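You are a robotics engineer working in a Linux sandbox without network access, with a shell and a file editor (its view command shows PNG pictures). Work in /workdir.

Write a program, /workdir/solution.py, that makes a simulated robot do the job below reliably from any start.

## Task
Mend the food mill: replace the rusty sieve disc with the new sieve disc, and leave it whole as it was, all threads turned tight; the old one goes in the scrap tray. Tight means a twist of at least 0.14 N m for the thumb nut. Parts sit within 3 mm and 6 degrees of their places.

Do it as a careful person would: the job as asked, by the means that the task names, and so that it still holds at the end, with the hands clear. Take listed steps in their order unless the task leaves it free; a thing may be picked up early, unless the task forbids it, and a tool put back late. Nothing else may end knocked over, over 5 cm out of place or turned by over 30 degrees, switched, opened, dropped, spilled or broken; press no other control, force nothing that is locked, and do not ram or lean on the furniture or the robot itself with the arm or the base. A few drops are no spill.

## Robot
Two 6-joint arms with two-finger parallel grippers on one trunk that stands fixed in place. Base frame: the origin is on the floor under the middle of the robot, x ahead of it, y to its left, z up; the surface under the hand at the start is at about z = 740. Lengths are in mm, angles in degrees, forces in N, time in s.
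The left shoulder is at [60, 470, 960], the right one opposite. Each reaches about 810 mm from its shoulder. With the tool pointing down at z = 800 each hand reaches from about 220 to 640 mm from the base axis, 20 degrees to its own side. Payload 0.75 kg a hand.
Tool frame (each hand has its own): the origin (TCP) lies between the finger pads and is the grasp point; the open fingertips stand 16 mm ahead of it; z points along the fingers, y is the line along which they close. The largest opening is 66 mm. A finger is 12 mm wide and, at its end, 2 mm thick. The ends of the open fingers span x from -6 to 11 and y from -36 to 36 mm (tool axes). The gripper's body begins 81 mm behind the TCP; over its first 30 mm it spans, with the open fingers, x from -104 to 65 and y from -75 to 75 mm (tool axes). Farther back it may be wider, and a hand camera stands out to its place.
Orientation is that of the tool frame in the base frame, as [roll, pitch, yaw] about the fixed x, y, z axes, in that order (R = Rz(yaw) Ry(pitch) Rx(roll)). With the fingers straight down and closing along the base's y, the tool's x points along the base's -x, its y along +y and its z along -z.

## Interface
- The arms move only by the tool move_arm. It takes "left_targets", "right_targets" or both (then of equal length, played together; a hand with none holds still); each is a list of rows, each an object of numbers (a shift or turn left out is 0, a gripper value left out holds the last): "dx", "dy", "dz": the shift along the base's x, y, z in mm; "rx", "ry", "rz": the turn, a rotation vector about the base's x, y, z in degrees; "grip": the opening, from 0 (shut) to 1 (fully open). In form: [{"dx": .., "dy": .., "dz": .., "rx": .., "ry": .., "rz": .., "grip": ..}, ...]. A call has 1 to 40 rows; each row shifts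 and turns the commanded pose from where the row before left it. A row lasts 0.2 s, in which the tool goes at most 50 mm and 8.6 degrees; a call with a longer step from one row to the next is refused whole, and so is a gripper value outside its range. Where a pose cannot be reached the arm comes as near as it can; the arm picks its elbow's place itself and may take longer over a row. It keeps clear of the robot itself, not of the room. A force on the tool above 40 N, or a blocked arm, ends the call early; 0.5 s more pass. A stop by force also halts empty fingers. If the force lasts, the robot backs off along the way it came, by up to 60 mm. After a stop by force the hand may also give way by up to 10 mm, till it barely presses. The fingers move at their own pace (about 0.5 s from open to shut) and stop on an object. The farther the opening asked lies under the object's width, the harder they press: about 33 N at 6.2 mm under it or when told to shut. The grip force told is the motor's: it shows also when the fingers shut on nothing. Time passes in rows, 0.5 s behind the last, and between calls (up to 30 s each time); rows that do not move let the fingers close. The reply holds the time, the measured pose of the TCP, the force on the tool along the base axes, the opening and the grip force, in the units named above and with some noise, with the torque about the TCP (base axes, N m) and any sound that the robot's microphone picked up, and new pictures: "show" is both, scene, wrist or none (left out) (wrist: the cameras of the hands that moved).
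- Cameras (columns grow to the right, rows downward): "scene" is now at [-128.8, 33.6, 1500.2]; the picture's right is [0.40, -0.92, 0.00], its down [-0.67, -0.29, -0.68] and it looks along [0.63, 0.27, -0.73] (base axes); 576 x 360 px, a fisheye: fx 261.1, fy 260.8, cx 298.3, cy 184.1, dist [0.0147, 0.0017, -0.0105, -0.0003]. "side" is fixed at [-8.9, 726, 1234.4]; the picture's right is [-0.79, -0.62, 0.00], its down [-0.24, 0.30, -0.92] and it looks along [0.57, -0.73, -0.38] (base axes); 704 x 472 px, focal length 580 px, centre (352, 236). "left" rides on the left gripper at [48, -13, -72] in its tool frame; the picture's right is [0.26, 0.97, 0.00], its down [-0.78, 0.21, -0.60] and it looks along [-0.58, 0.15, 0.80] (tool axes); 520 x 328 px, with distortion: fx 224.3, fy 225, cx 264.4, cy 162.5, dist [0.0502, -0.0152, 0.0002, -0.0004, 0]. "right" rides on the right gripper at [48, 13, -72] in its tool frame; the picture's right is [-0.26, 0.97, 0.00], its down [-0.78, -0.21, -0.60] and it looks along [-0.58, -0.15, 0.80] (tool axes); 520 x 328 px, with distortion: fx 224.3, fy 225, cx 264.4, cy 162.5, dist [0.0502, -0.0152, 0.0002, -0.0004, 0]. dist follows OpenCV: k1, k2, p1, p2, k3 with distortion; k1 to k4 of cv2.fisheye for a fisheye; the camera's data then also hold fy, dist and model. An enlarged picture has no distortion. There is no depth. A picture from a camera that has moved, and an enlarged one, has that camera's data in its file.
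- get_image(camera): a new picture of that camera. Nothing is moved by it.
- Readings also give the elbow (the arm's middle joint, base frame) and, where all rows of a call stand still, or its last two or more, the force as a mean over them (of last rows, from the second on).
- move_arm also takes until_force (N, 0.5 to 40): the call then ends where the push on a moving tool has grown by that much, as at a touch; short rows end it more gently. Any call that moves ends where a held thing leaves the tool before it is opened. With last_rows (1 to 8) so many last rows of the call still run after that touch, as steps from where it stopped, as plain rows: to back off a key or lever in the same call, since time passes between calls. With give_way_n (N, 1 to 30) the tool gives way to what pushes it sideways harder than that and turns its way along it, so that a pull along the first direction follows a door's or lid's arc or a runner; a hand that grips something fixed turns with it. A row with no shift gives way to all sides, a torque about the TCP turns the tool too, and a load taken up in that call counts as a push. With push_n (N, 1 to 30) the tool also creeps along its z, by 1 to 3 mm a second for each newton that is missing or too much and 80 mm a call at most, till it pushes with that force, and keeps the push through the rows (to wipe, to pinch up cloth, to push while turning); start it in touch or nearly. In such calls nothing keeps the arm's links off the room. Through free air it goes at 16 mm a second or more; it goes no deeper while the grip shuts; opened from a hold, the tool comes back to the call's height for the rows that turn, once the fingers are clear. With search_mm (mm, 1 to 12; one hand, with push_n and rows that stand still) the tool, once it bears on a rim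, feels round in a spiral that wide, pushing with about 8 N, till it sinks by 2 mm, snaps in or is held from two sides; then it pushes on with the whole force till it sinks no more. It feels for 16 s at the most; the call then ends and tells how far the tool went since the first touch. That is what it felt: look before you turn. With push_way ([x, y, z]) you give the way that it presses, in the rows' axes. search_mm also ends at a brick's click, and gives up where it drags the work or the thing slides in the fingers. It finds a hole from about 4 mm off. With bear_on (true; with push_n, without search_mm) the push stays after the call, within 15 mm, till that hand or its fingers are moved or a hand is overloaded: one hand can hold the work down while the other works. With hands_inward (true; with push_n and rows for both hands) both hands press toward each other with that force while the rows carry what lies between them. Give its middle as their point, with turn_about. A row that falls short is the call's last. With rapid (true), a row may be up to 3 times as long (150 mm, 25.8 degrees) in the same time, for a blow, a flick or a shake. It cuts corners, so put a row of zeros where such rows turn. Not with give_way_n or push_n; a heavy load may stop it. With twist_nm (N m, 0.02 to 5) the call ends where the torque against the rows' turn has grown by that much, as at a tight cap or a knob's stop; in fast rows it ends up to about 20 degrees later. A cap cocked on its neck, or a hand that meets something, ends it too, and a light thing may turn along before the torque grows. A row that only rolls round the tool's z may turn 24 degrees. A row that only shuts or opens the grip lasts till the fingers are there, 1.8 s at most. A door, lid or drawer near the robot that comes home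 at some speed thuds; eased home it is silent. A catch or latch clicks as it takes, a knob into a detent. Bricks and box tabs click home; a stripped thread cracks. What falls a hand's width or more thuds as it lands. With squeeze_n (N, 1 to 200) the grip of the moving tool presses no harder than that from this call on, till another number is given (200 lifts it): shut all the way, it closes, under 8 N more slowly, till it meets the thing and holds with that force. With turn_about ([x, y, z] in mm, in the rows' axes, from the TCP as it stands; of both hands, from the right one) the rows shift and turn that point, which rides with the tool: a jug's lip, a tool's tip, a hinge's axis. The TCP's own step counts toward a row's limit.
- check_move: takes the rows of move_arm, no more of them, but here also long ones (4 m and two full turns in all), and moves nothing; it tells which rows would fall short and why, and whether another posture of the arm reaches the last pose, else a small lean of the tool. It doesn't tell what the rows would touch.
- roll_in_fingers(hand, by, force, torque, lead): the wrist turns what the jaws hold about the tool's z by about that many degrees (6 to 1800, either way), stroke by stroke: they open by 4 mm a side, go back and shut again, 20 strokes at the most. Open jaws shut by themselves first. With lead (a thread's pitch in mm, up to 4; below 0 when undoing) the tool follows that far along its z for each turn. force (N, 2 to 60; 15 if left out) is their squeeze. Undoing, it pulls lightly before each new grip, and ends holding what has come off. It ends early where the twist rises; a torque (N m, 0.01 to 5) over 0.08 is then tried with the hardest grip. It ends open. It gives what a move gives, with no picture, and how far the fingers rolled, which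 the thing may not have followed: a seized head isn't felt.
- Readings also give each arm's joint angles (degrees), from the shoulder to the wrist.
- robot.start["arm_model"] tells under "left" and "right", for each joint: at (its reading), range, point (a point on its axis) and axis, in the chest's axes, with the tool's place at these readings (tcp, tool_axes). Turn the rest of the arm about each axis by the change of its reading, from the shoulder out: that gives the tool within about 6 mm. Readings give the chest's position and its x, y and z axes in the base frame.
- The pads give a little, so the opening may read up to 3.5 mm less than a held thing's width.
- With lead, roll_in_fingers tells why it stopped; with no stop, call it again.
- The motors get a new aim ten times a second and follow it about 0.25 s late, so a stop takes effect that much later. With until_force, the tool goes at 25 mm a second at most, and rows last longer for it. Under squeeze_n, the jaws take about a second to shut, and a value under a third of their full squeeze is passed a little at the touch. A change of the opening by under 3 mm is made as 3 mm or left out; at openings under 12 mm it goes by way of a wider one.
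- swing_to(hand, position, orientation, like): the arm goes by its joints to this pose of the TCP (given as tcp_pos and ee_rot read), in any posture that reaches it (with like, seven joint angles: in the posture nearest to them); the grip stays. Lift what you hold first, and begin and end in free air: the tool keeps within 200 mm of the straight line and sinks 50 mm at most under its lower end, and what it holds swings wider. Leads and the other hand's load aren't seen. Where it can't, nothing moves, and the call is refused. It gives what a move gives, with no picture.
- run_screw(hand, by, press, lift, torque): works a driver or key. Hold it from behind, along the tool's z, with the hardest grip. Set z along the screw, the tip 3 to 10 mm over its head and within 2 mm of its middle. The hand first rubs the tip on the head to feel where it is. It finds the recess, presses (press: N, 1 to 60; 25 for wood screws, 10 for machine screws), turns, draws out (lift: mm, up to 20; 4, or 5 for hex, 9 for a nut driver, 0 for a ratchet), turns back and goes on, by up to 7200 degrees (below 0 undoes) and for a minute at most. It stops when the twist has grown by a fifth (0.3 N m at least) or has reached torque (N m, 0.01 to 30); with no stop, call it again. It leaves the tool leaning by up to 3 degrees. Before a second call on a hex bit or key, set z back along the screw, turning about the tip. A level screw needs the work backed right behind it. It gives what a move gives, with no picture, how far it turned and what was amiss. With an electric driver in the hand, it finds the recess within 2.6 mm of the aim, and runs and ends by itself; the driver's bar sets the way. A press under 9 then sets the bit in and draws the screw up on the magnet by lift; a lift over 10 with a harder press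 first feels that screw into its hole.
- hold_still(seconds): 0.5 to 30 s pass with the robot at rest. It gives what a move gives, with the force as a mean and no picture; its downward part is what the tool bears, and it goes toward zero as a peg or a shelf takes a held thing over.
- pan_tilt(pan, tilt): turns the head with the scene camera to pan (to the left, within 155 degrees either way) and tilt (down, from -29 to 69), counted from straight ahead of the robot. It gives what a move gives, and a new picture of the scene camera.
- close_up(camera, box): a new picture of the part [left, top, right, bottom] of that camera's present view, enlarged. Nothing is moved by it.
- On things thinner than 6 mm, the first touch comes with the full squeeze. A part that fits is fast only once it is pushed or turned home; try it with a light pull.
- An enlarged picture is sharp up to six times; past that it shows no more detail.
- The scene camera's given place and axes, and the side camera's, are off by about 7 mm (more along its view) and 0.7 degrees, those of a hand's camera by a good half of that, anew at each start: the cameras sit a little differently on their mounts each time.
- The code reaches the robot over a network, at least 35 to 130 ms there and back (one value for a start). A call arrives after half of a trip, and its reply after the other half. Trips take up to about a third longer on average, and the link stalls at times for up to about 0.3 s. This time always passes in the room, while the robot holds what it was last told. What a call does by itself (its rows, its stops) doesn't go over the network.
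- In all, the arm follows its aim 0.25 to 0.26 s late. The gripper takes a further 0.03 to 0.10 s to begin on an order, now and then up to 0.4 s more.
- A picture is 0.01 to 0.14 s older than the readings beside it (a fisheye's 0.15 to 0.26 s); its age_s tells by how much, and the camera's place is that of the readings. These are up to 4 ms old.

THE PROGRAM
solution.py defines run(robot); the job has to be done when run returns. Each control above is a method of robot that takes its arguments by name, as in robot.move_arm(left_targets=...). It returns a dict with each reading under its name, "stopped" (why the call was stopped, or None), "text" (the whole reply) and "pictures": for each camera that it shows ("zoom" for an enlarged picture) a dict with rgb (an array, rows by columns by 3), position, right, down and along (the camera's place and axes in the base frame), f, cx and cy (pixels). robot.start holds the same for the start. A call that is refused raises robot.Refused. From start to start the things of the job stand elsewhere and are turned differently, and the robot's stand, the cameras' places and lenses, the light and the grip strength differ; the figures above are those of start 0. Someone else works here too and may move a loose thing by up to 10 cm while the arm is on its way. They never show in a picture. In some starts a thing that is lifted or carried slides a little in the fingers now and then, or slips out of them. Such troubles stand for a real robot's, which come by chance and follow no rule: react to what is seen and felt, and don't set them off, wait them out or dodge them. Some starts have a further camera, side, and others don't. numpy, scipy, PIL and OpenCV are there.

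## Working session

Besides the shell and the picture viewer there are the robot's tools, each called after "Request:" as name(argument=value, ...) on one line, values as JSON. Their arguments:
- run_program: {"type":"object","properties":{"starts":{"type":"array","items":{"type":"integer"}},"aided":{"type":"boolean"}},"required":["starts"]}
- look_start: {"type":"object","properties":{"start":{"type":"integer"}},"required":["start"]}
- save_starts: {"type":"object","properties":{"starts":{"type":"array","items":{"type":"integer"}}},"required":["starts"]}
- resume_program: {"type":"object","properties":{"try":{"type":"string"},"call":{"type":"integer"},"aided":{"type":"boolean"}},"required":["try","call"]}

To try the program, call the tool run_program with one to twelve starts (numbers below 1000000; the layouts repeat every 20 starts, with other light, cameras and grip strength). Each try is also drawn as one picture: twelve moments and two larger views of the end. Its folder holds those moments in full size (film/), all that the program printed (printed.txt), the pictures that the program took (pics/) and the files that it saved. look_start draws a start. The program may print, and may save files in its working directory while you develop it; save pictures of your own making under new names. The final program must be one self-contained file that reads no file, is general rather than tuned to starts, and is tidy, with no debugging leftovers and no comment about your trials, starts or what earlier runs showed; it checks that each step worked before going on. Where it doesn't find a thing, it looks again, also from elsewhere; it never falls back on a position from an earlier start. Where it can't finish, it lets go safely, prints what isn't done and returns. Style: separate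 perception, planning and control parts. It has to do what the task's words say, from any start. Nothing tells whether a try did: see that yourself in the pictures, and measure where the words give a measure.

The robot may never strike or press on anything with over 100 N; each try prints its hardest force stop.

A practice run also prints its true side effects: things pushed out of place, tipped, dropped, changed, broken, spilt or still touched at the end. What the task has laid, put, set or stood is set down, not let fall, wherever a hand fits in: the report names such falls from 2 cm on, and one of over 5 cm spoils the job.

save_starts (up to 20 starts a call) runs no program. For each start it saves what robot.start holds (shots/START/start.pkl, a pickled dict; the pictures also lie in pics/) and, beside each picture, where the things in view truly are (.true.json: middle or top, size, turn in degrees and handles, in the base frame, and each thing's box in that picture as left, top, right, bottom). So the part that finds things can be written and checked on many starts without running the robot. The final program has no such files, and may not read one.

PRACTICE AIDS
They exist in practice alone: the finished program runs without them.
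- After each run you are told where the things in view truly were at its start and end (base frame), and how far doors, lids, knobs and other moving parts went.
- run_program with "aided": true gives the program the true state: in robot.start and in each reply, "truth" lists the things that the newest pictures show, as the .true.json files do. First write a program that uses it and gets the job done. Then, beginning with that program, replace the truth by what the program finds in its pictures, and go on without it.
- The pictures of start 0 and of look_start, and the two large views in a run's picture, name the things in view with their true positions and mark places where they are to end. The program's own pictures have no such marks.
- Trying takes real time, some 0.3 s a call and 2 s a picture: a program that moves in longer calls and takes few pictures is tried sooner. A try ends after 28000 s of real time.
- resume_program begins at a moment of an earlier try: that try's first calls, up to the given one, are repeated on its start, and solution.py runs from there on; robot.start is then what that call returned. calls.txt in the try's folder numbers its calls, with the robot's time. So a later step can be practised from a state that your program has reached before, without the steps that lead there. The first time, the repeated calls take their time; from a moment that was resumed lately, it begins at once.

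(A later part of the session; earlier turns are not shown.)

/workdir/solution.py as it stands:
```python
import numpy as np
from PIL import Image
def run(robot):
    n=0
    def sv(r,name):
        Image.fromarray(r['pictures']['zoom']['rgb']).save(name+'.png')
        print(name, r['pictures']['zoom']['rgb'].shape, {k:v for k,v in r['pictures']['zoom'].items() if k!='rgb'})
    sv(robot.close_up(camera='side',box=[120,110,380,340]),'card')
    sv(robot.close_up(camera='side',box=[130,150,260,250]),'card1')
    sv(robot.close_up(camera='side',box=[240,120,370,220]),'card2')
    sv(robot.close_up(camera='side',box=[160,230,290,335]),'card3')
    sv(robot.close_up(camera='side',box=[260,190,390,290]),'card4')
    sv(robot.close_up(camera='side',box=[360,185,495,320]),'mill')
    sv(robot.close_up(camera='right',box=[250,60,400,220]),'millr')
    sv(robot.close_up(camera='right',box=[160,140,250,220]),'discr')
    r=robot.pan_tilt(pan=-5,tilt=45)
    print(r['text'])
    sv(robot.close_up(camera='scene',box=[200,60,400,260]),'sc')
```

Request:
run_program(starts=[0], aided=true)

```text
start 0: the program ran to its end; ended at 3 s after 10 calls; force stops 0; side effects: none; picture: runs/002_start0/film.png
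truly, at the start (base frame, mm): food mill bowl middle [439.0, -46.0, 821.0], turned -48.0 degrees; sieve disc middle [534.0, -342.0, 753.0], turned 177.0 degrees; mill paddle middle [475.0, -92.0, 821.0], turned -48.0 degrees; mill bridge middle [467.0, -83.0, 843.0], turned -48.0 degrees; mill crank middle [468.0, -112.0, 883.0], turned -88.0 degrees; thumb nut middle [467.0, -83.0, 894.0], turned -48.0 degrees; rusty sieve disc middle [467.0, -83.0, 786.0], turned -48.0 degrees; scrap tray top [525.0, 295.0, 744.0], turned -90.0 degrees
truly, at the end (base frame, mm): food mill bowl middle [439.0, -46.0, 821.0], turned -48.0 degrees; sieve disc middle [534.0, -342.0, 753.0], turned 177.0 degrees; mill paddle middle [475.0, -92.0, 821.0], turned -48.0 degrees; mill bridge middle [467.0, -83.0, 843.0], turned -48.0 degrees; mill crank middle [468.0, -112.0, 883.0], turned -88.0 degrees; thumb nut middle [467.0, -83.0, 894.0], turned -48.0 degrees; rusty sieve disc middle [467.0, -83.0, 786.0], turned -48.0 degrees; scrap tray top [525.0, 295.0, 744.0], turned -90.0 degrees
y': 405.9, 'age_s': 0.113}
card2 (472, 704, 3) {'position': array([  -8.9,  726. , 1234.4]), 'right': array([-0.7883, -0.6153,  0.    ]), 'down': array([-0.2365,  0.3029, -0.9232]), 'along': array([ 0.568 , -0.7278, -0.3843]), 'f': 2737.0, 'cx': 573.8, 'cy': 547.5, 'age_s': 0.101}
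card3 (472, 704, 3) {'position': array([  -8.9,  726. , 1234.4]), 'right': array([-0.7883, -0.6153,  0.    ]), 'down': array([-0.2365,  0.3029, -0.9232]), 'along': array([ 0.568 , -0.7278, -0.3843]), 'f': 2606.6, 'cx': 922.9, 'cy': 27.0, 'age_s': 0.098}
card4 (472, 704, 3) {'position': array([  -8.9,  726. , 1234.4]), 'right': array([-0.7883, -0.6153,  0.    ]), 'down': array([-0.2365,  0.3029, -0.9232]), 'along': array([ 0.568 , -0.7278, -0.3843]), 'f': 2737.0, 'cx': 479.4, 'cy': 217.1, 'age_s': 0.106}
mill (472, 704, 3) {'position': array([  -8.9,  726. , 1234.4]), 'right': array([-0.7883, -0.6153,  0.    ]), 'down': array([-0.2365,  0.3029, -0.9232]), 'along': array([ 0.568 , -0.7278, -0.3843]), 'f': 2027.4, 'cx': 88.0, 'cy': 178.3, 'age_s': 0.126}
millr (327, 520, 3) {'position': array([ 273. , -136.8, 1089. ]), 'right': array([ 0.2531,  0.9674, -0.0109]), 'down': array([ 0.7794, -0.1974,  0.5946]), 'along': array([ 0.5731, -0.159 , -0.8039]), 'f': 463.8, 'cx': 136.7, 'cy': 209.2, 'age_s': 0.108}
discr (327, 520, 3) {'position': array([ 273. , -136.8, 1089. ]), 'right': array([ 0.2532,  0.9673, -0.0109]), 'down': array([ 0.7794, -0.1974,  0.5946]), 'along': array([ 0.5731, -0.159 , -0.8039]), 'f': 923.1, 'cx': 501.8, 'cy': 92.3, 'age_s': 0.125}
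clock: 3.0
left_tcp_pos: [267.1, 112.8, 1074.7]
left_ee_rot: [179.5, -0.4, 180.0]
left_force: [-0.6, 1.0, -0.3]
left_wrist_torque: [-0.03, 0.01, 0.04]
left_width: 66.0
left_grip_force: 0.0
left_joint angles: [59.9, 11.2, 0.0, 72.7, 0.1, 96.7, 59.8]
left_elbow: [118.9, 368.9, 1243.0]
right_tcp_pos: [320.8, -150.7, 1016.1]
right_ee_rot: [-179.5, -0.3, -179.8]
right_force: [-1.0, -2.4, -1.4]
right_wrist_torque: [0.06, 0.0, -0.04]
right_width: 66.0
right_grip_force: 0.1
right_joint angles: [50.8, 11.0, 0.0, 84.3, -0.1, 85.4, 50.6]
right_elbow: [133.0, -380.1, 1243.1]
chest position: [-0.0, 0.0, 959.9]
chest axes: [[1.0, 0.0, 0.0], [0.0, 1.0, 0.0], [0.0, 0.0, 1.0]]
head pan, tilt: [-5.0, 45.0]
sc (576, 576, 3) {'position': array([-120.3,   -7.6, 1503.3]), 'right': array([-0.0875, -0.9962,  0.    ]), 'down': array([-0.7042,  0.0618, -0.7073]), 'along': array([ 0.7046, -0.0619, -0.7069]), 'f': 660.4, 'cx': 282.4, 'cy': 362.9, 'age_s': 0.169}
```

```bash
cd /workdir; ls -R runs | head -60; ls
```

```text
runs:
002_start0

runs/002_start0:
calls.txt
card.png
card1.png
card2.png
card3.png
card4.png
discr.png
film
film.png
mill.png
millr.png
pics
printed.txt
sc.png
solution.py

runs/002_start0/film:
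00_0s.png
01_0s.png
02_0s.png
03_3s.png
04_3s.png
05_3s.png
06_3s.png
07_3s.png
08_3s.png
09_3s.png
10_3s.png
11_3s.png

runs/002_start0/pics:
000_left.json
000_left.png
000_right.json
000_right.png
000_scene.json
000_scene.png
000_side.json
000_side.png
001_zoom.json
001_zoom.png
002_zoom.json
002_zoom.png
003_zoom.json
003_zoom.png
004_zoom.json
004_zoom.png
005_zoom.json
005_zoom.png
006_zoom.json
006_zoom.png
007_zoom.json
007_zoom.png
008_zoom.json
008_zoom.png
009_scene.json
pics
runs
shots
solution.py
start0
tab.py
```

View /workdir/runs/002_start0/card1.png

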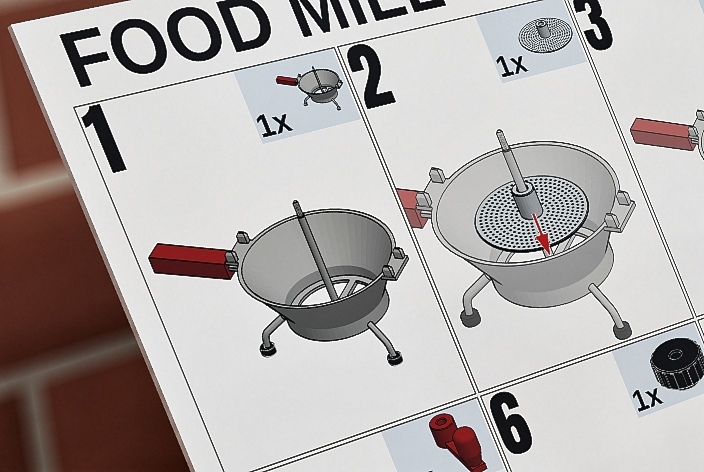

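View /workdir/runs/002_start0/card2.png

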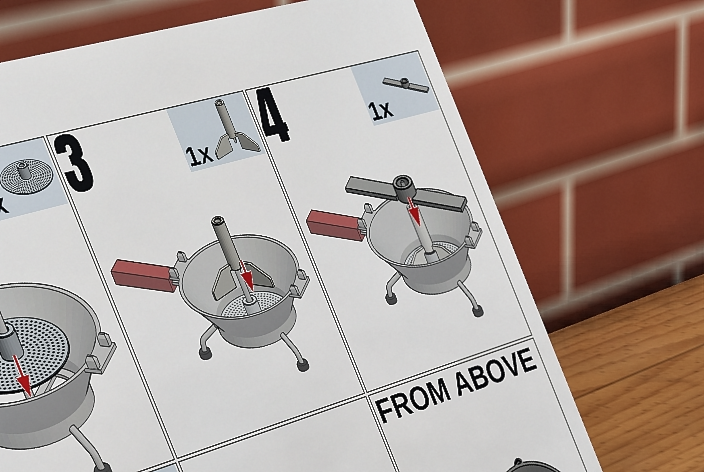

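View /workdir/runs/002_start0/card3.png

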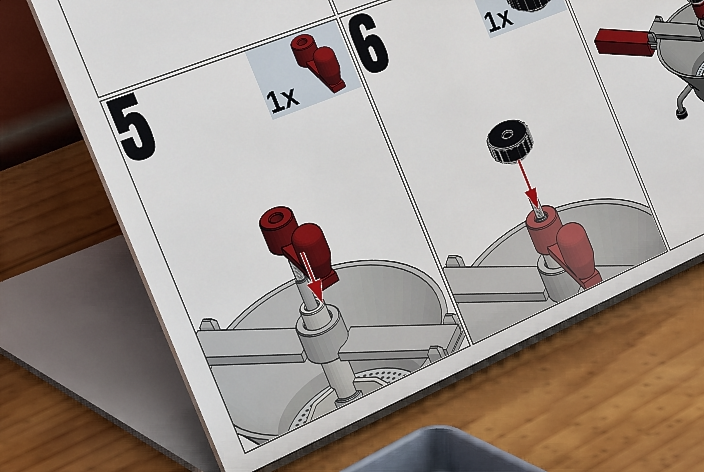

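View /workdir/runs/002_start0/mill.png

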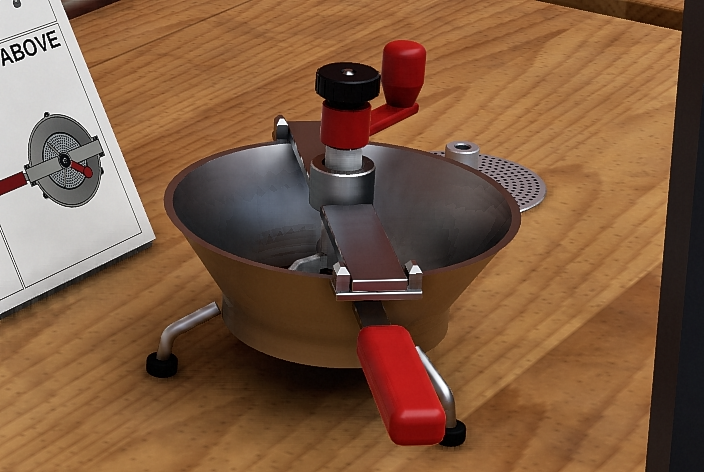

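View /workdir/runs/002_start0/millr.png

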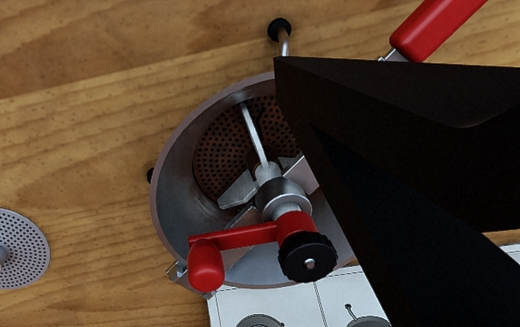

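View /workdir/runs/002_start0/sc.png

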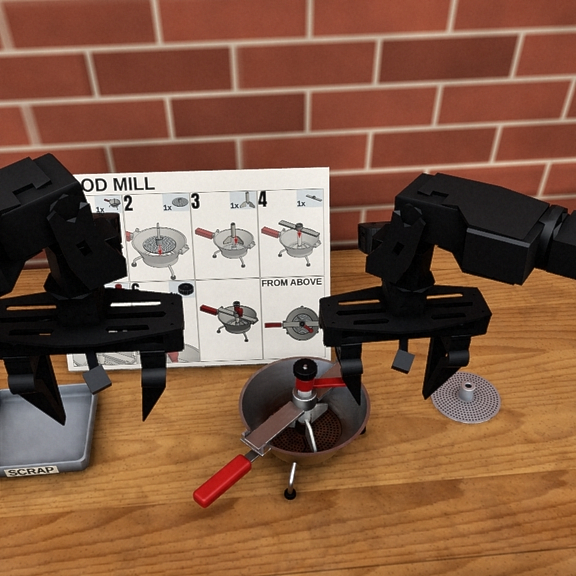

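View /workdir/runs/002_start0/film.png

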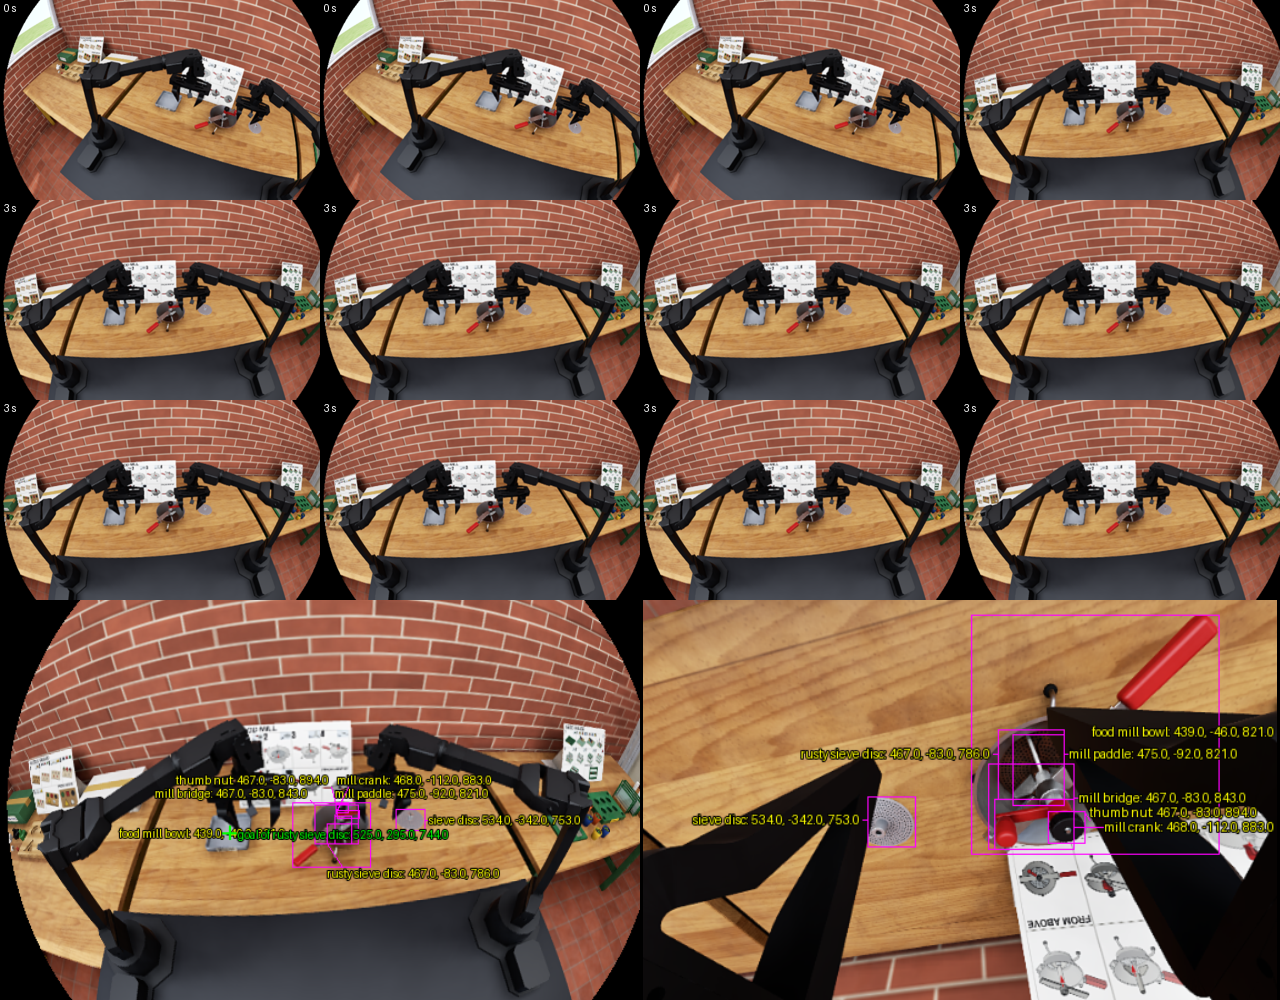

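```bash
mkdir -p /workdir/dev; cd /workdir; cat > dev/base0.py <<'E'
import numpy as np, pickle
from PIL import Image
from scipy.spatial.transform import Rotation as Rot
np.set_printoptions(precision=2,suppress=True,linewidth=200)
def rotm(rpy): return Rot.from_euler('xyz',rpy,degrees=True).as_matrix()
def rv(v): return Rot.from_rotvec(np.radians(v)).as_matrix()
def logr(R): return np.degrees(Rot.from_matrix(R).as_rotvec())
DOWN=np.diag([-1.,1,-1])
def toolR(az,tilt,roll=0):
    # tool z leans toward azimuth az by tilt; roll about own z
    return rv([0,0,az])@rv([0,-tilt,0])@DOWN@rv([0,0,roll])
class Dev:
    def __init__(s,robot):
        s.r=robot; s.last=robot.start; s.log=[]
        s.cmd={h:s.pose(h) for h in('left','right')}
    def pose(s,h): return np.array(s.last[h+'_tcp_pos'],float),rotm(s.last[h+'_ee_rot'])
    def keep(s,tag,r):
        if 'left_tcp_pos' in r: s.last=r
        s.log.append((tag,r)); return r
    def rows(s,h,p,R,step=30,astep=7,grip=None):
        p0,R0=s.cmd[h]; p=np.array(p,float); d=p-p0; w=logr(R@R0.T)
        n=int(max(1,np.ceil(np.linalg.norm(d)/step),np.ceil(np.linalg.norm(w)/astep)))
        rows=[dict(dx=d[0]/n,dy=d[1]/n,dz=d[2]/n,rx=w[0]/n,ry=w[1]/n,rz=w[2]/n) for i in range(n)]
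        if grip is not None: rows[0]['grip']=grip
        s.cmd[h]=(p,R)
        return rows
    def go(s,h,p,R,step=30,astep=7,grip=None,tag='go',**k):
        rows=s.rows(h,p,R,step,astep,grip)
        while rows:
            r=s.keep(tag,s.r.move_arm(**{h+'_targets':rows[:40]},**k)); rows=rows[40:]
        pm,Rm=s.pose(h)
        print(tag,h,'cmd',np.array(p,float),'err',pm-p,'rot',logr(Rm@R.T),'F',r[h+'_force'],'w',r[h+'_width'],'q',r[h+'_joint angles'],r['stopped'])
        return r
    def zoom(s,cam,box,name):
        r=s.r.close_up(camera=cam,box=[float(b) for b in box]); s.log.append((name,dict(s.last,pictures=r['pictures'],truth=r.get('truth'))))
        Image.fromarray(r['pictures']['zoom']['rgb']).save(name+'.png'); return r
    def img(s,cam,name):
        r=s.r.get_image(camera=cam); s.log.append((name,dict(s.last,pictures=r['pictures'],truth=r.get('truth'))))
        Image.fromarray(r['pictures'][cam]['rgb']).save(name+'.png'); return r
    def save(s): pickle.dump(s.log,open('log.pkl','wb'))
def proj(c,P):
    P=np.atleast_2d(P)-c['position']; x=P@c['right']; y=P@c['down']; z=P@c['along']
    a,b=x/z,y/z; m=c.get('model')
    if m=='fisheye':
        r=np.hypot(a,b)+1e-12; t=np.arctan(r); k=c['dist']; td=t*(1+k[0]*t**2+k[1]*t**4+k[2]*t**6+k[3]*t**8); a,b=a*td/r,b*td/r
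    elif m=='radial':
        k1,k2,p1,p2,k3=c['dist']; r2=a*a+b*b; g=1+k1*r2+k2*r2*r2+k3*r2**3
        a,b=a*g+2*p1*a*b+p2*(r2+2*a*a),b*g+p1*(r2+2*b*b)+2*p2*a*b
    return np.stack([c['cx']+c['f']*a,c['cy']+c.get('fy',c['f'])*b],1)
E
cat dev/base0.py > solution.py; cat >> solution.py <<'E'
def run(robot):
    d=Dev(robot)
    r=d.keep('pt',robot.pan_tilt(pan=-15,tilt=40))
    sc=r['pictures']['scene']; print(r['text'])
    d.go('left',[250,350,1050],DOWN)
    def look(name):
        p,R=d.pose('right'); c=p-R[:,2]*55
        u=proj(sc,c)[0]; d.zoom('scene',[u[0]-55,u[1]-55,u[0]+55,u[1]+55],name)
    d.go('right',[300,-150,1050],DOWN); look('g0')
    d.go('right',[300,-150,1050],toolR(90,0),grip=0.3); look('g1')
    d.go('right',[300,-100,1100],toolR(75,60,0)); look('g2')
    d.go('right',[300,-100,1100],toolR(75,80,45)); look('g3')
    d.go('right',[300,-100,1100],toolR(75,80,-45)); look('g4')
    d.go('right',[300,-100,1100],toolR(75,80,-130)); look('g5')
    d.go('right',[200,-100,1200],toolR(140,110,-130)); look('g6')
    d.img('right','r6')
    print(d.last['text'])
    d.save()
E
```

```text
(no output)
```

Request:
run_program(starts=[0], aided=true)

```text
start 0: the program ran to its end; ended at 22 s after 17 calls; force stops 0; side effects: none; picture: runs/003_start0/film.png
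truly, at the start (base frame, mm): food mill bowl middle [439.0, -46.0, 821.0], turned -48.0 degrees; sieve disc middle [534.0, -342.0, 753.0], turned 177.0 degrees; mill paddle middle [475.0, -92.0, 821.0], turned -48.0 degrees; mill bridge middle [467.0, -83.0, 843.0], turned -48.0 degrees; mill crank middle [468.0, -112.0, 883.0], turned -88.0 degrees; thumb nut middle [467.0, -83.0, 894.0], turned -48.0 degrees; rusty sieve disc middle [467.0, -83.0, 786.0], turned -48.0 degrees; scrap tray top [525.0, 295.0, 744.0], turned -90.0 degrees
truly, at the end (base frame, mm): food mill bowl middle [439.0, -46.0, 821.0], turned -48.0 degrees; sieve disc middle [534.0, -342.0, 753.0], turned 177.0 degrees; mill paddle middle [475.0, -92.0, 821.0], turned -48.0 degrees; mill bridge middle [467.0, -83.0, 843.0], turned -48.0 degrees; mill crank middle [468.0, -112.0, 883.0], turned -88.0 degrees; thumb nut middle [467.0, -83.0, 894.0], turned -48.0 degrees; rusty sieve disc middle [467.0, -83.0, 786.0], turned -48.0 degrees; scrap tray top [525.0, 295.0, 744.0], turned -90.0 degrees; scrap tray middle [525.0, 295.0, 752.0], turned -90.0 degrees
, 0.0, 72.8, 0.1, 96.7, 59.8]
left_elbow: [118.9, 368.9, 1243.0]
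right_tcp_pos: [320.8, -150.7, 1016.0]
right_ee_rot: [-179.5, -0.3, -179.8]
right_force: [-1.1, -2.6, -1.5]
right_wrist_torque: [0.07, -0.01, -0.04]
right_width: 66.0
right_grip_force: 0.1
right_joint angles: [50.8, 11.0, 0.0, 84.3, -0.1, 85.4, 50.6]
right_elbow: [133.0, -380.1, 1243.1]
chest position: [-0.0, 0.0, 959.9]
chest axes: [[1.0, 0.0, 0.0], [0.0, 1.0, 0.0], [0.0, 0.0, 1.0]]
head pan, tilt: [-15.1, 40.1]
go left cmd [ 250.  350. 1050.] err [ 2.7 -1.8  3.5] rot [-0.2  0.4 -0.2] F [1.6, -2.4, 1.3] w 66.0 q [31.9, -24.6, 0.0, 115.4, 0.4, 89.5, 31.7] None
go right cmd [ 300. -150. 1050.] err [  2.1   1.1 -11.9] rot [-1.3   0.8   0.21] F [0.6, 0.9, -2.5] w 66.0 q [53.0, 9.4, 0.0, 82.3, -0.1, 89.9, 52.8] None
go right cmd [ 300. -150. 1050.] err [ 0.6  0.7 -5.3] rot [-0.79  1.9  -0.31] F [-1.4, -0.3, -1.2] w 19.8 q [52.6, 9.3, 0.0, 81.1, 1.0, 91.4, -37.1] None
go right cmd [ 300. -100. 1100.] err [ 3.2  3.5 -6.8] rot [-0.95  1.43  0.99] F [4.0, 3.2, 1.1] w 19.8 q [45.4, -11.4, 0.0, 114.7, 52.6, 34.0, -63.6] None
go right cmd [ 300. -100. 1100.] err [ 4.4  1.6 -3.1] rot [-0.    0.74 -0.02] F [2.6, 1.4, -0.3] w 19.8 q [43.2, -11.8, 0.0, 128.2, 112.2, 34.2, -76.9] None
go right cmd [ 300. -100. 1100.] err [ 0.1  1.4 -7.7] rot [-1.54  1.57  1.28] F [0.6, 0.4, -2.9] w 19.8 q [43.0, -11.9, 0.0, 128.0, 108.0, 34.5, -163.1] None
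go right cmd [ 300. -100. 1100.] err [-0.2  1.5 -8.2] rot [ 14.99  68.95 -12.58] F [1.2, 0.2, -2.8] w 19.8 q [43.0, -11.9, 0.0, 127.6, 106.0, 34.2, -175.6] None
go right cmd [ 200. -100. 1200.] err [ 0.7 -0.3  4.1] rot [-52.42  41.79  23.94] F [-3.9, -2.1, -0.2] w 19.8 q [41.0, 8.0, 0.0, 103.2, 104.3, 105.1, -166.7] None
clock: 21.2
left_tcp_pos: [251.4, 350.0, 1052.7]
left_ee_rot: [-179.8, -0.5, 179.9]
left_force: [1.2, -0.9, 0.1]
left_wrist_torque: [0.0, -0.01, 0.05]
left_width: 66.0
left_grip_force: 0.0
left_joint angles: [31.7, -25.0, 0.0, 115.9, 0.5, 89.5, 31.6]
left_elbow: [-1.9, 508.0, 1256.9]
right_tcp_pos: [200.7, -100.3, 1204.1]
right_ee_rot: [-68.7, 29.2, 61.4]
right_force: [-3.9, -2.1, -0.2]
right_wrist_torque: [-0.08, -0.04, -0.09]
right_width: 19.8
right_grip_force: 0.0
right_joint angles: [41.0, 8.0, 0.0, 103.2, 104.3, 105.1, -166.7]
right_elbow: [135.9, -404.2, 1249.1]
right joints allow a turn about the tool's z of: [340.0, 0.0]
chest position: [-0.0, 0.0, 959.9]
chest axes: [[1.0, 0.0, 0.0], [0.0, 1.0, 0.0], [0.0, 0.0, 1.0]]
head pan, tilt: [-15.1, 40.1]
```

```bash
cd /workdir; cat > dev/mont.py <<'E'
import sys
from PIL import Image
out=sys.argv[1]; cols=int(sys.argv[2]); fs=sys.argv[3:]
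ims=[Image.open(f).convert('RGB') for f in fs]
w=max(i.width for i in ims); h=max(i.height for i in ims)
rows=(len(ims)+cols-1)//cols
M=Image.new('RGB',(w*cols,h*rows))
for k,i in enumerate(ims): M.paste(i,((k%cols)*w,(k//cols)*h))
M.save(out)
E
cd runs/003_start0; python3 ../../dev/mont.py /tmp/m.png 3 g0.png g1.png g2.png g3.png g4.png g6.png; python3 -c "
from PIL import Image;import numpy as np
a=np.array(Image.open('/tmp/m.png'))/255.
Image.fromarray((a**0.5*255).astype('uint8')).save('/tmp/m.png')"
```

```text
(no output)
```

View /tmp/m.png

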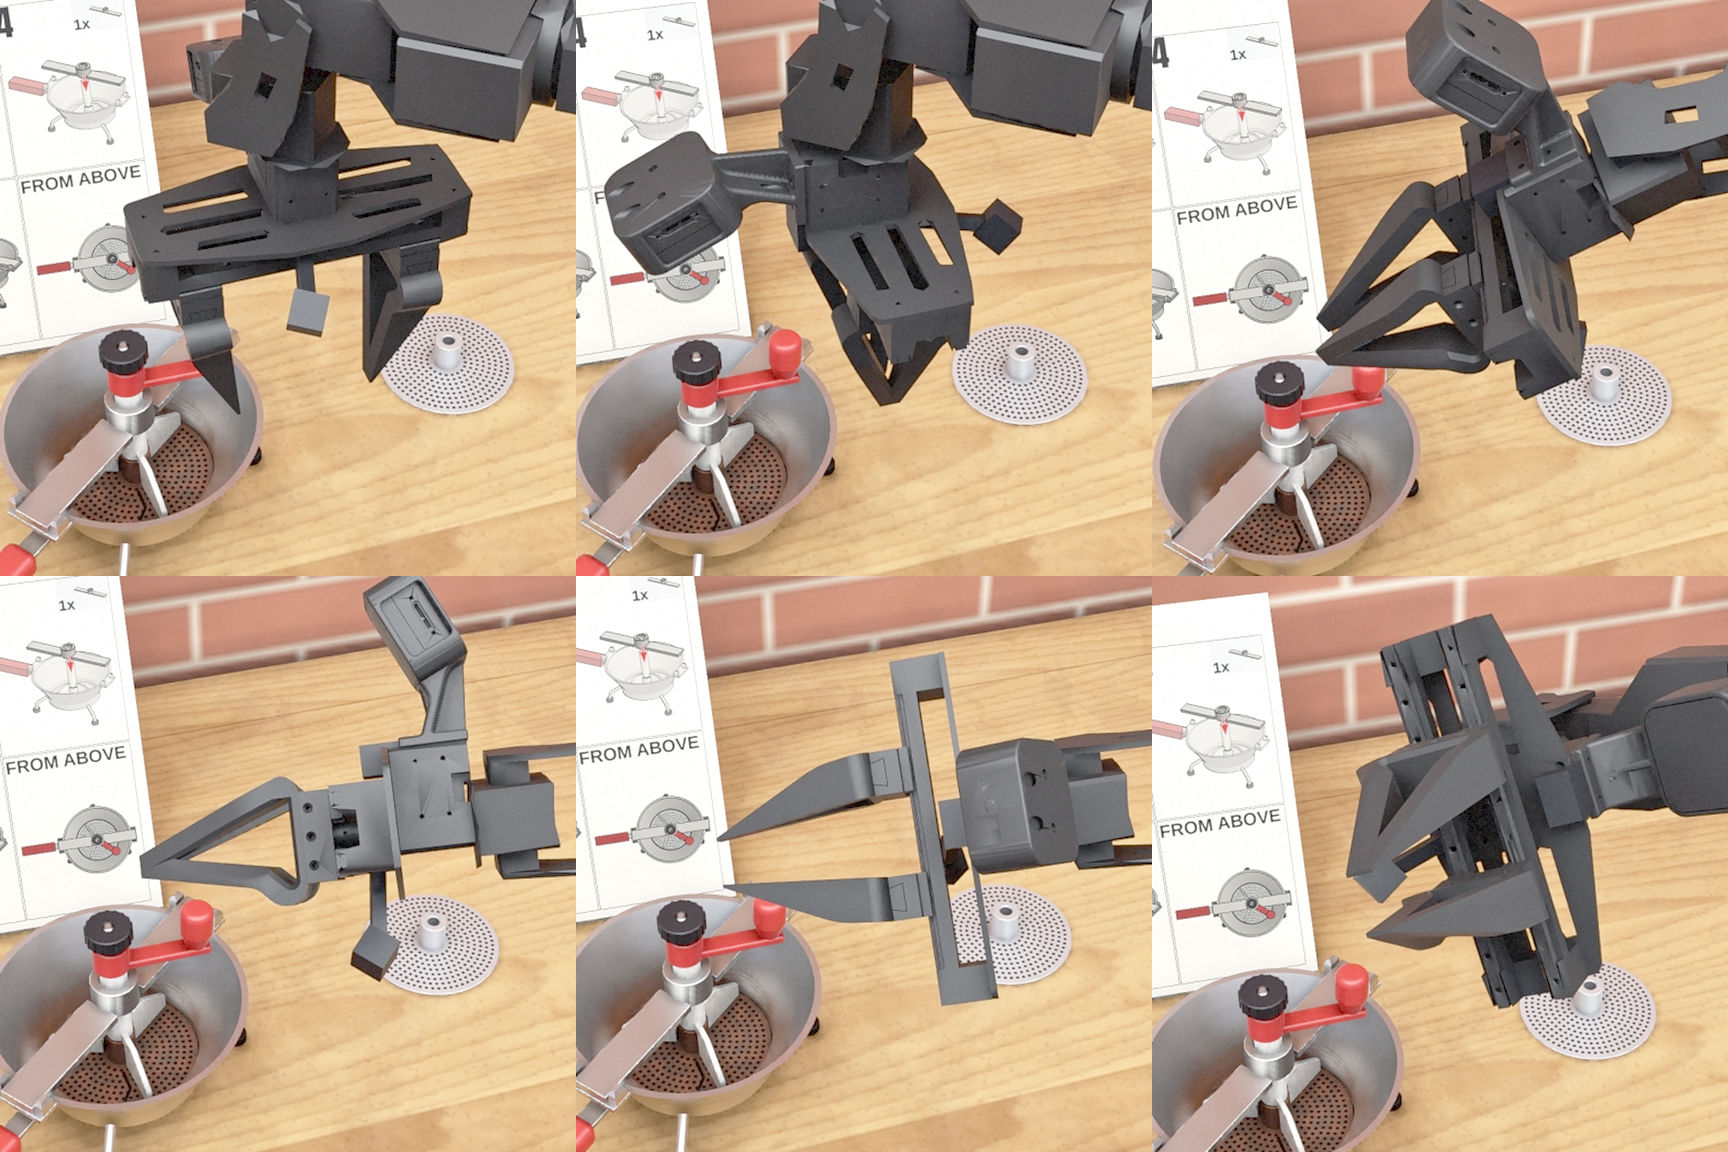

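```bash
cd /workdir; cat > /tmp/ov.py <<'E'
import sys; sys.path.insert(0,'/workdir/dev')
from base0 import *
import cv2
log=pickle.load(open('/workdir/runs/003_start0/log.pkl','rb'))
outs=[]
for tag,r in log:
    if tag in('g3','g4'):
        c=r['pictures']['zoom']; p=np.array(r['right_tcp_pos']); R=rotm(r['right_ee_rot'])
        print(tag,'cam in tool',R.T@(c['position']-p))
        im=((c['rgb']/255.)**0.5*255).astype('uint8'); im=cv2.resize(im,None,fx=1.5,fy=1.5,interpolation=cv2.INTER_CUBIC)
        ax=0 if tag=='g3' else 1
        for a in range(-100,101,20):
            for z in range(-140,21,20):
                q=np.zeros(3); q[ax]=a; q[2]=z
                u=(proj(c,p+R@q)[0]*1.5).astype(int)
                cv2.circle(im,tuple(u),2,(255,0,0) if a and z else (0,0,255),-1)
        outs.append(im)
Image.fromarray(np.hstack(outs)).save('/tmp/m.png')
E
python3 /tmp/ov.py
```

```text
g3 cam in tool [  26.78  586.15 -109.32]
g4 cam in tool [-586.12   26.43 -110.64]
```

View /tmp/m.png

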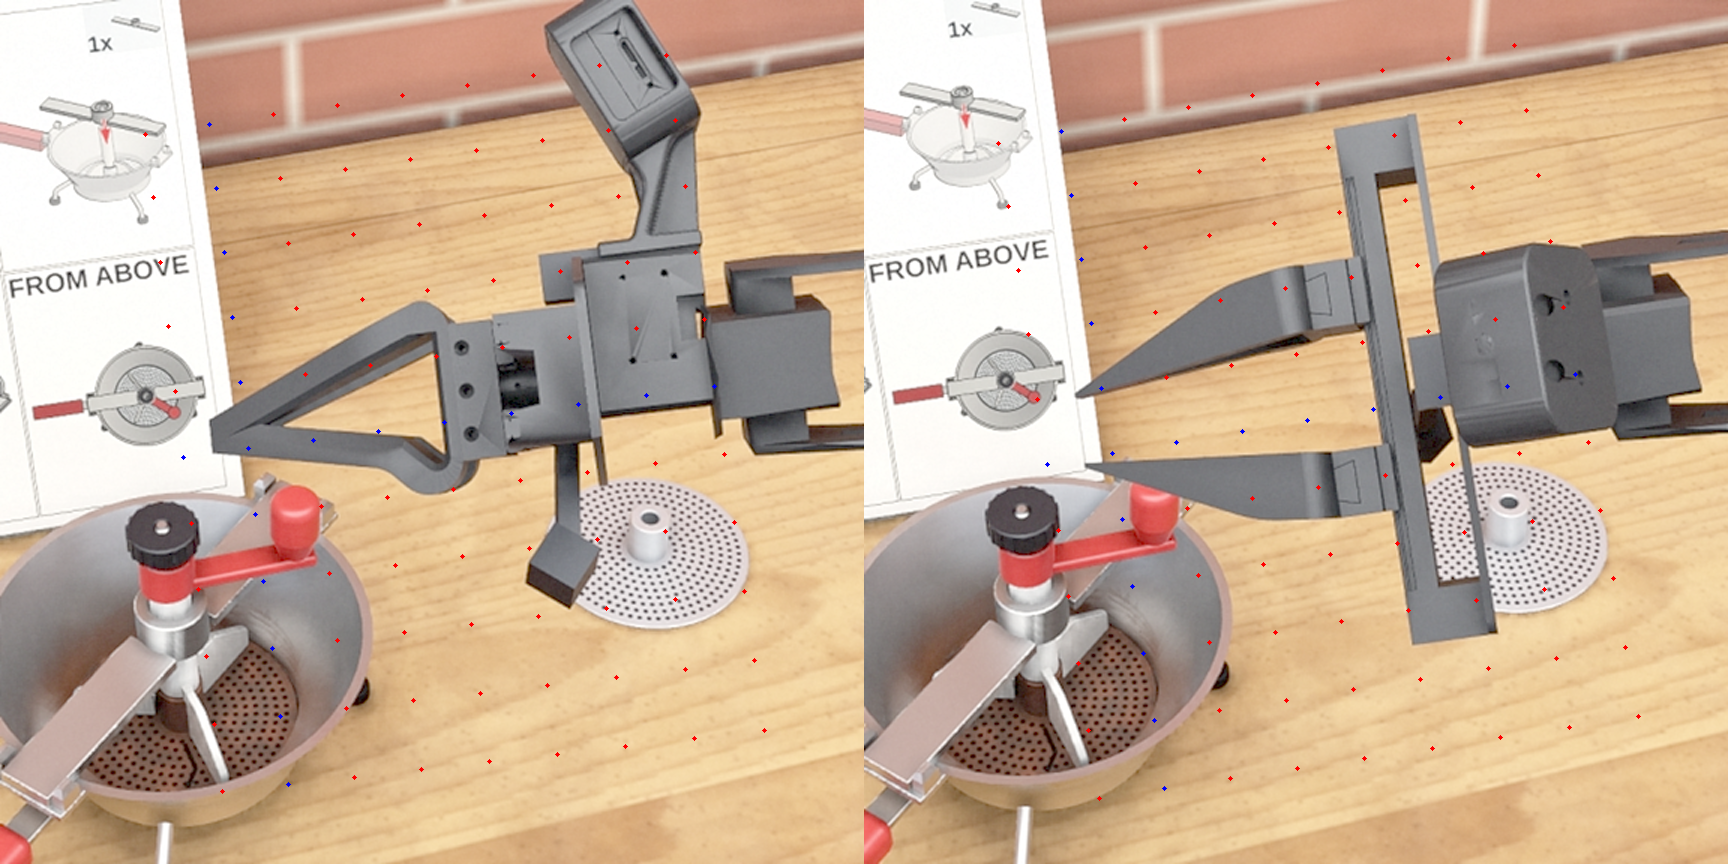

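```bash
cd /workdir; cat dev/base0.py > solution.py; cat >> solution.py <<'E'
def run(robot):
    d=Dev(robot)
    d.go('left',[250,350,1050],DOWN)
    R=toolR(45,20,180+0)
    # roll so that joint 7 stays in range
    d.go('right',[330,-250,1000],toolR(-45,0))
    d.go('right',[330,-250,1000],toolR(-115,0))
    d.go('right',[330,-250,1000],toolR(45,20,150))
    R=toolR(45,20,150)
    p=np.array([400,-250,900.])
    d.go('right',p,R)
    d.img('right','a0')
    k=0
    for ax in (np.array([1,-1,0])/2**.5,np.array([1,1,0])/2**.5,np.array([0,0,1.])):
        for s in (3,6,9,12,15,12,9,6,3,0,-3,-6,-3,0):
            d.go('right',p+ax*s,R,tag='s%d'%k); k+=1
            d.zoom('right',[160,0,400,150],'z%02d'%k)
    for i in range(3):
        d.keep('hold',robot.hold_still(seconds=2)); print(d.pose('right')[0]-p)
    d.save()
E
```

```text
(no output)
```

Request:
run_program(starts=[0], aided=true)

```text
start 0: the program ran to its end; ended at 56 s after 93 calls; force stops 0; side effects: none; picture: runs/004_start0/film.png
truly, at the start (base frame, mm): food mill bowl middle [439.0, -46.0, 821.0], turned -48.0 degrees; sieve disc middle [534.0, -342.0, 753.0], turned 177.0 degrees; mill paddle middle [475.0, -92.0, 821.0], turned -48.0 degrees; mill bridge middle [467.0, -83.0, 843.0], turned -48.0 degrees; mill crank middle [468.0, -112.0, 883.0], turned -88.0 degrees; thumb nut middle [467.0, -83.0, 894.0], turned -48.0 degrees; rusty sieve disc middle [467.0, -83.0, 786.0], turned -48.0 degrees; scrap tray top [525.0, 295.0, 744.0], turned -90.0 degrees
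truly, at the end (base frame, mm): food mill bowl middle [439.0, -46.0, 821.0], turned -48.0 degrees; sieve disc middle [534.0, -342.0, 753.0], turned 177.0 degrees; mill paddle middle [475.0, -92.0, 821.0], turned -48.0 degrees; mill bridge middle [467.0, -83.0, 843.0], turned -48.0 degrees; mill crank middle [468.0, -112.0, 883.0], turned -88.0 degrees; thumb nut middle [467.0, -83.0, 894.0], turned -48.0 degrees; rusty sieve disc middle [467.0, -83.0, 786.0], turned -48.0 degrees; scrap tray top [525.0, 295.0, 744.0], turned -90.0 degrees; scrap tray middle [525.0, 295.0, 752.0], turned -90.0 degrees
00.  ] err [-4.08 -2.18 -6.3 ] rot [-2.01  1.19 -0.17] F [1.4, 0.3, -2.0] w 66.0 q [31.1, 5.8, 0.0, 118.4, 5.8, 38.5, 132.1] None
s27 right cmd [ 400. -250.  900.] err [-4.4 -3.4 -4.5] rot [-1.86  0.96 -0.22] F [-0.5, -0.9, -1.5] w 66.0 q [31.1, 5.8, 0.0, 118.1, 5.8, 38.6, 132.2] None
s28 right cmd [ 400. -250.  903.] err [-4.  -2.7 -6. ] rot [-1.86  0.96 -0.32] F [-0.7, -0.6, -1.6] w 66.0 q [31.1, 5.8, 0.0, 117.8, 5.8, 38.9, 132.3] None
s29 right cmd [ 400. -250.  906.] err [-4.5 -2.9 -8.6] rot [-1.98  1.29 -0.24] F [0.2, -0.5, -3.0] w 66.0 q [31.1, 5.7, 0.0, 117.6, 5.8, 39.5, 132.3] None
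s30 right cmd [ 400. -250.  909.] err [-4.7 -2.8 -9.9] rot [-2.15  1.43 -0.21] F [0.2, -0.3, -3.8] w 66.0 q [31.1, 5.7, 0.0, 117.3, 5.7, 40.1, 132.4] None
s31 right cmd [ 400. -250.  912.] err [ -4.5  -2.7 -10.5] rot [-2.15  1.43 -0.21] F [-0.6, 0.6, -2.8] w 66.0 q [31.1, 5.4, 0.0, 117.0, 5.6, 40.5, 132.5] None
s32 right cmd [ 400. -250.  915.] err [-4.2 -2.7 -9.9] rot [-2.06  1.4  -0.21] F [0.6, 0.8, -3.4] w 66.0 q [31.1, 5.1, 0.0, 116.7, 5.5, 41.1, 132.6] None
s33 right cmd [ 400. -250.  912.] err [-4.1 -2.3 -5.7] rot [-1.98  1.29 -0.24] F [0.5, 0.9, -0.4] w 66.0 q [31.1, 4.9, 0.0, 116.7, 5.5, 41.2, 132.6] None
s34 right cmd [ 400. -250.  909.] err [-2.2 -1.5 -2.1] rot [-1.8   0.75 -0.38] F [2.1, 0.9, -0.1] w 66.0 q [31.1, 4.9, 0.0, 116.7, 5.5, 40.6, 132.6] None
s35 right cmd [ 400. -250.  906.] err [-1.6 -1.4  0.7] rot [-1.58  0.4  -0.36] F [1.6, 1.1, 1.9] w 66.0 q [31.1, 4.9, 0.0, 116.8, 5.5, 40.1, 132.6] None
s36 right cmd [ 400. -250.  903.] err [-1.2 -1.4  3.2] rot [-1.43  0.16 -0.42] F [2.7, 1.0, 0.9] w 66.0 q [31.1, 4.9, 0.0, 117.1, 5.5, 39.5, 132.6] None
s37 right cmd [ 400. -250.  900.] err [-1.3 -1.4  4.5] rot [-1.28 -0.07 -0.48] F [2.0, 0.5, 1.6] w 66.0 q [31.1, 4.9, 0.0, 117.4, 5.6, 39.0, 132.6] None
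s38 right cmd [ 400. -250.  897.] err [-0.5 -0.7  7.6] rot [-1.06 -0.42 -0.46] F [0.8, 1.4, 1.6] w 66.0 q [31.1, 4.9, 0.0, 117.5, 5.7, 38.4, 132.4] None
s39 right cmd [ 400. -250.  894.] err [-0.4 -0.8  7.9] rot [-1.06 -0.42 -0.46] F [0.3, -0.1, 3.1] w 66.0 q [31.1, 5.2, 0.0, 117.8, 5.7, 37.9, 132.4] None
s40 right cmd [ 400. -250.  897.] err [-1.3 -1.1  3.9] rot [-1.13 -0.3  -0.44] F [-0.3, -0.3, -0.4] w 66.0 q [31.1, 5.2, 0.0, 118.0, 5.8, 37.7, 132.4] None
s41 right cmd [ 400. -250.  900.] err [-2.7 -1.9  0. ] rot [-1.43  0.16 -0.42] F [0.2, -1.0, -0.5] w 66.0 q [31.1, 5.2, 0.0, 118.0, 5.8, 38.3, 132.4] None
[-2.8 -1.8  0.2]
[-2.7 -1.6  0.4]
[-2.6 -1.4  0.6]
```

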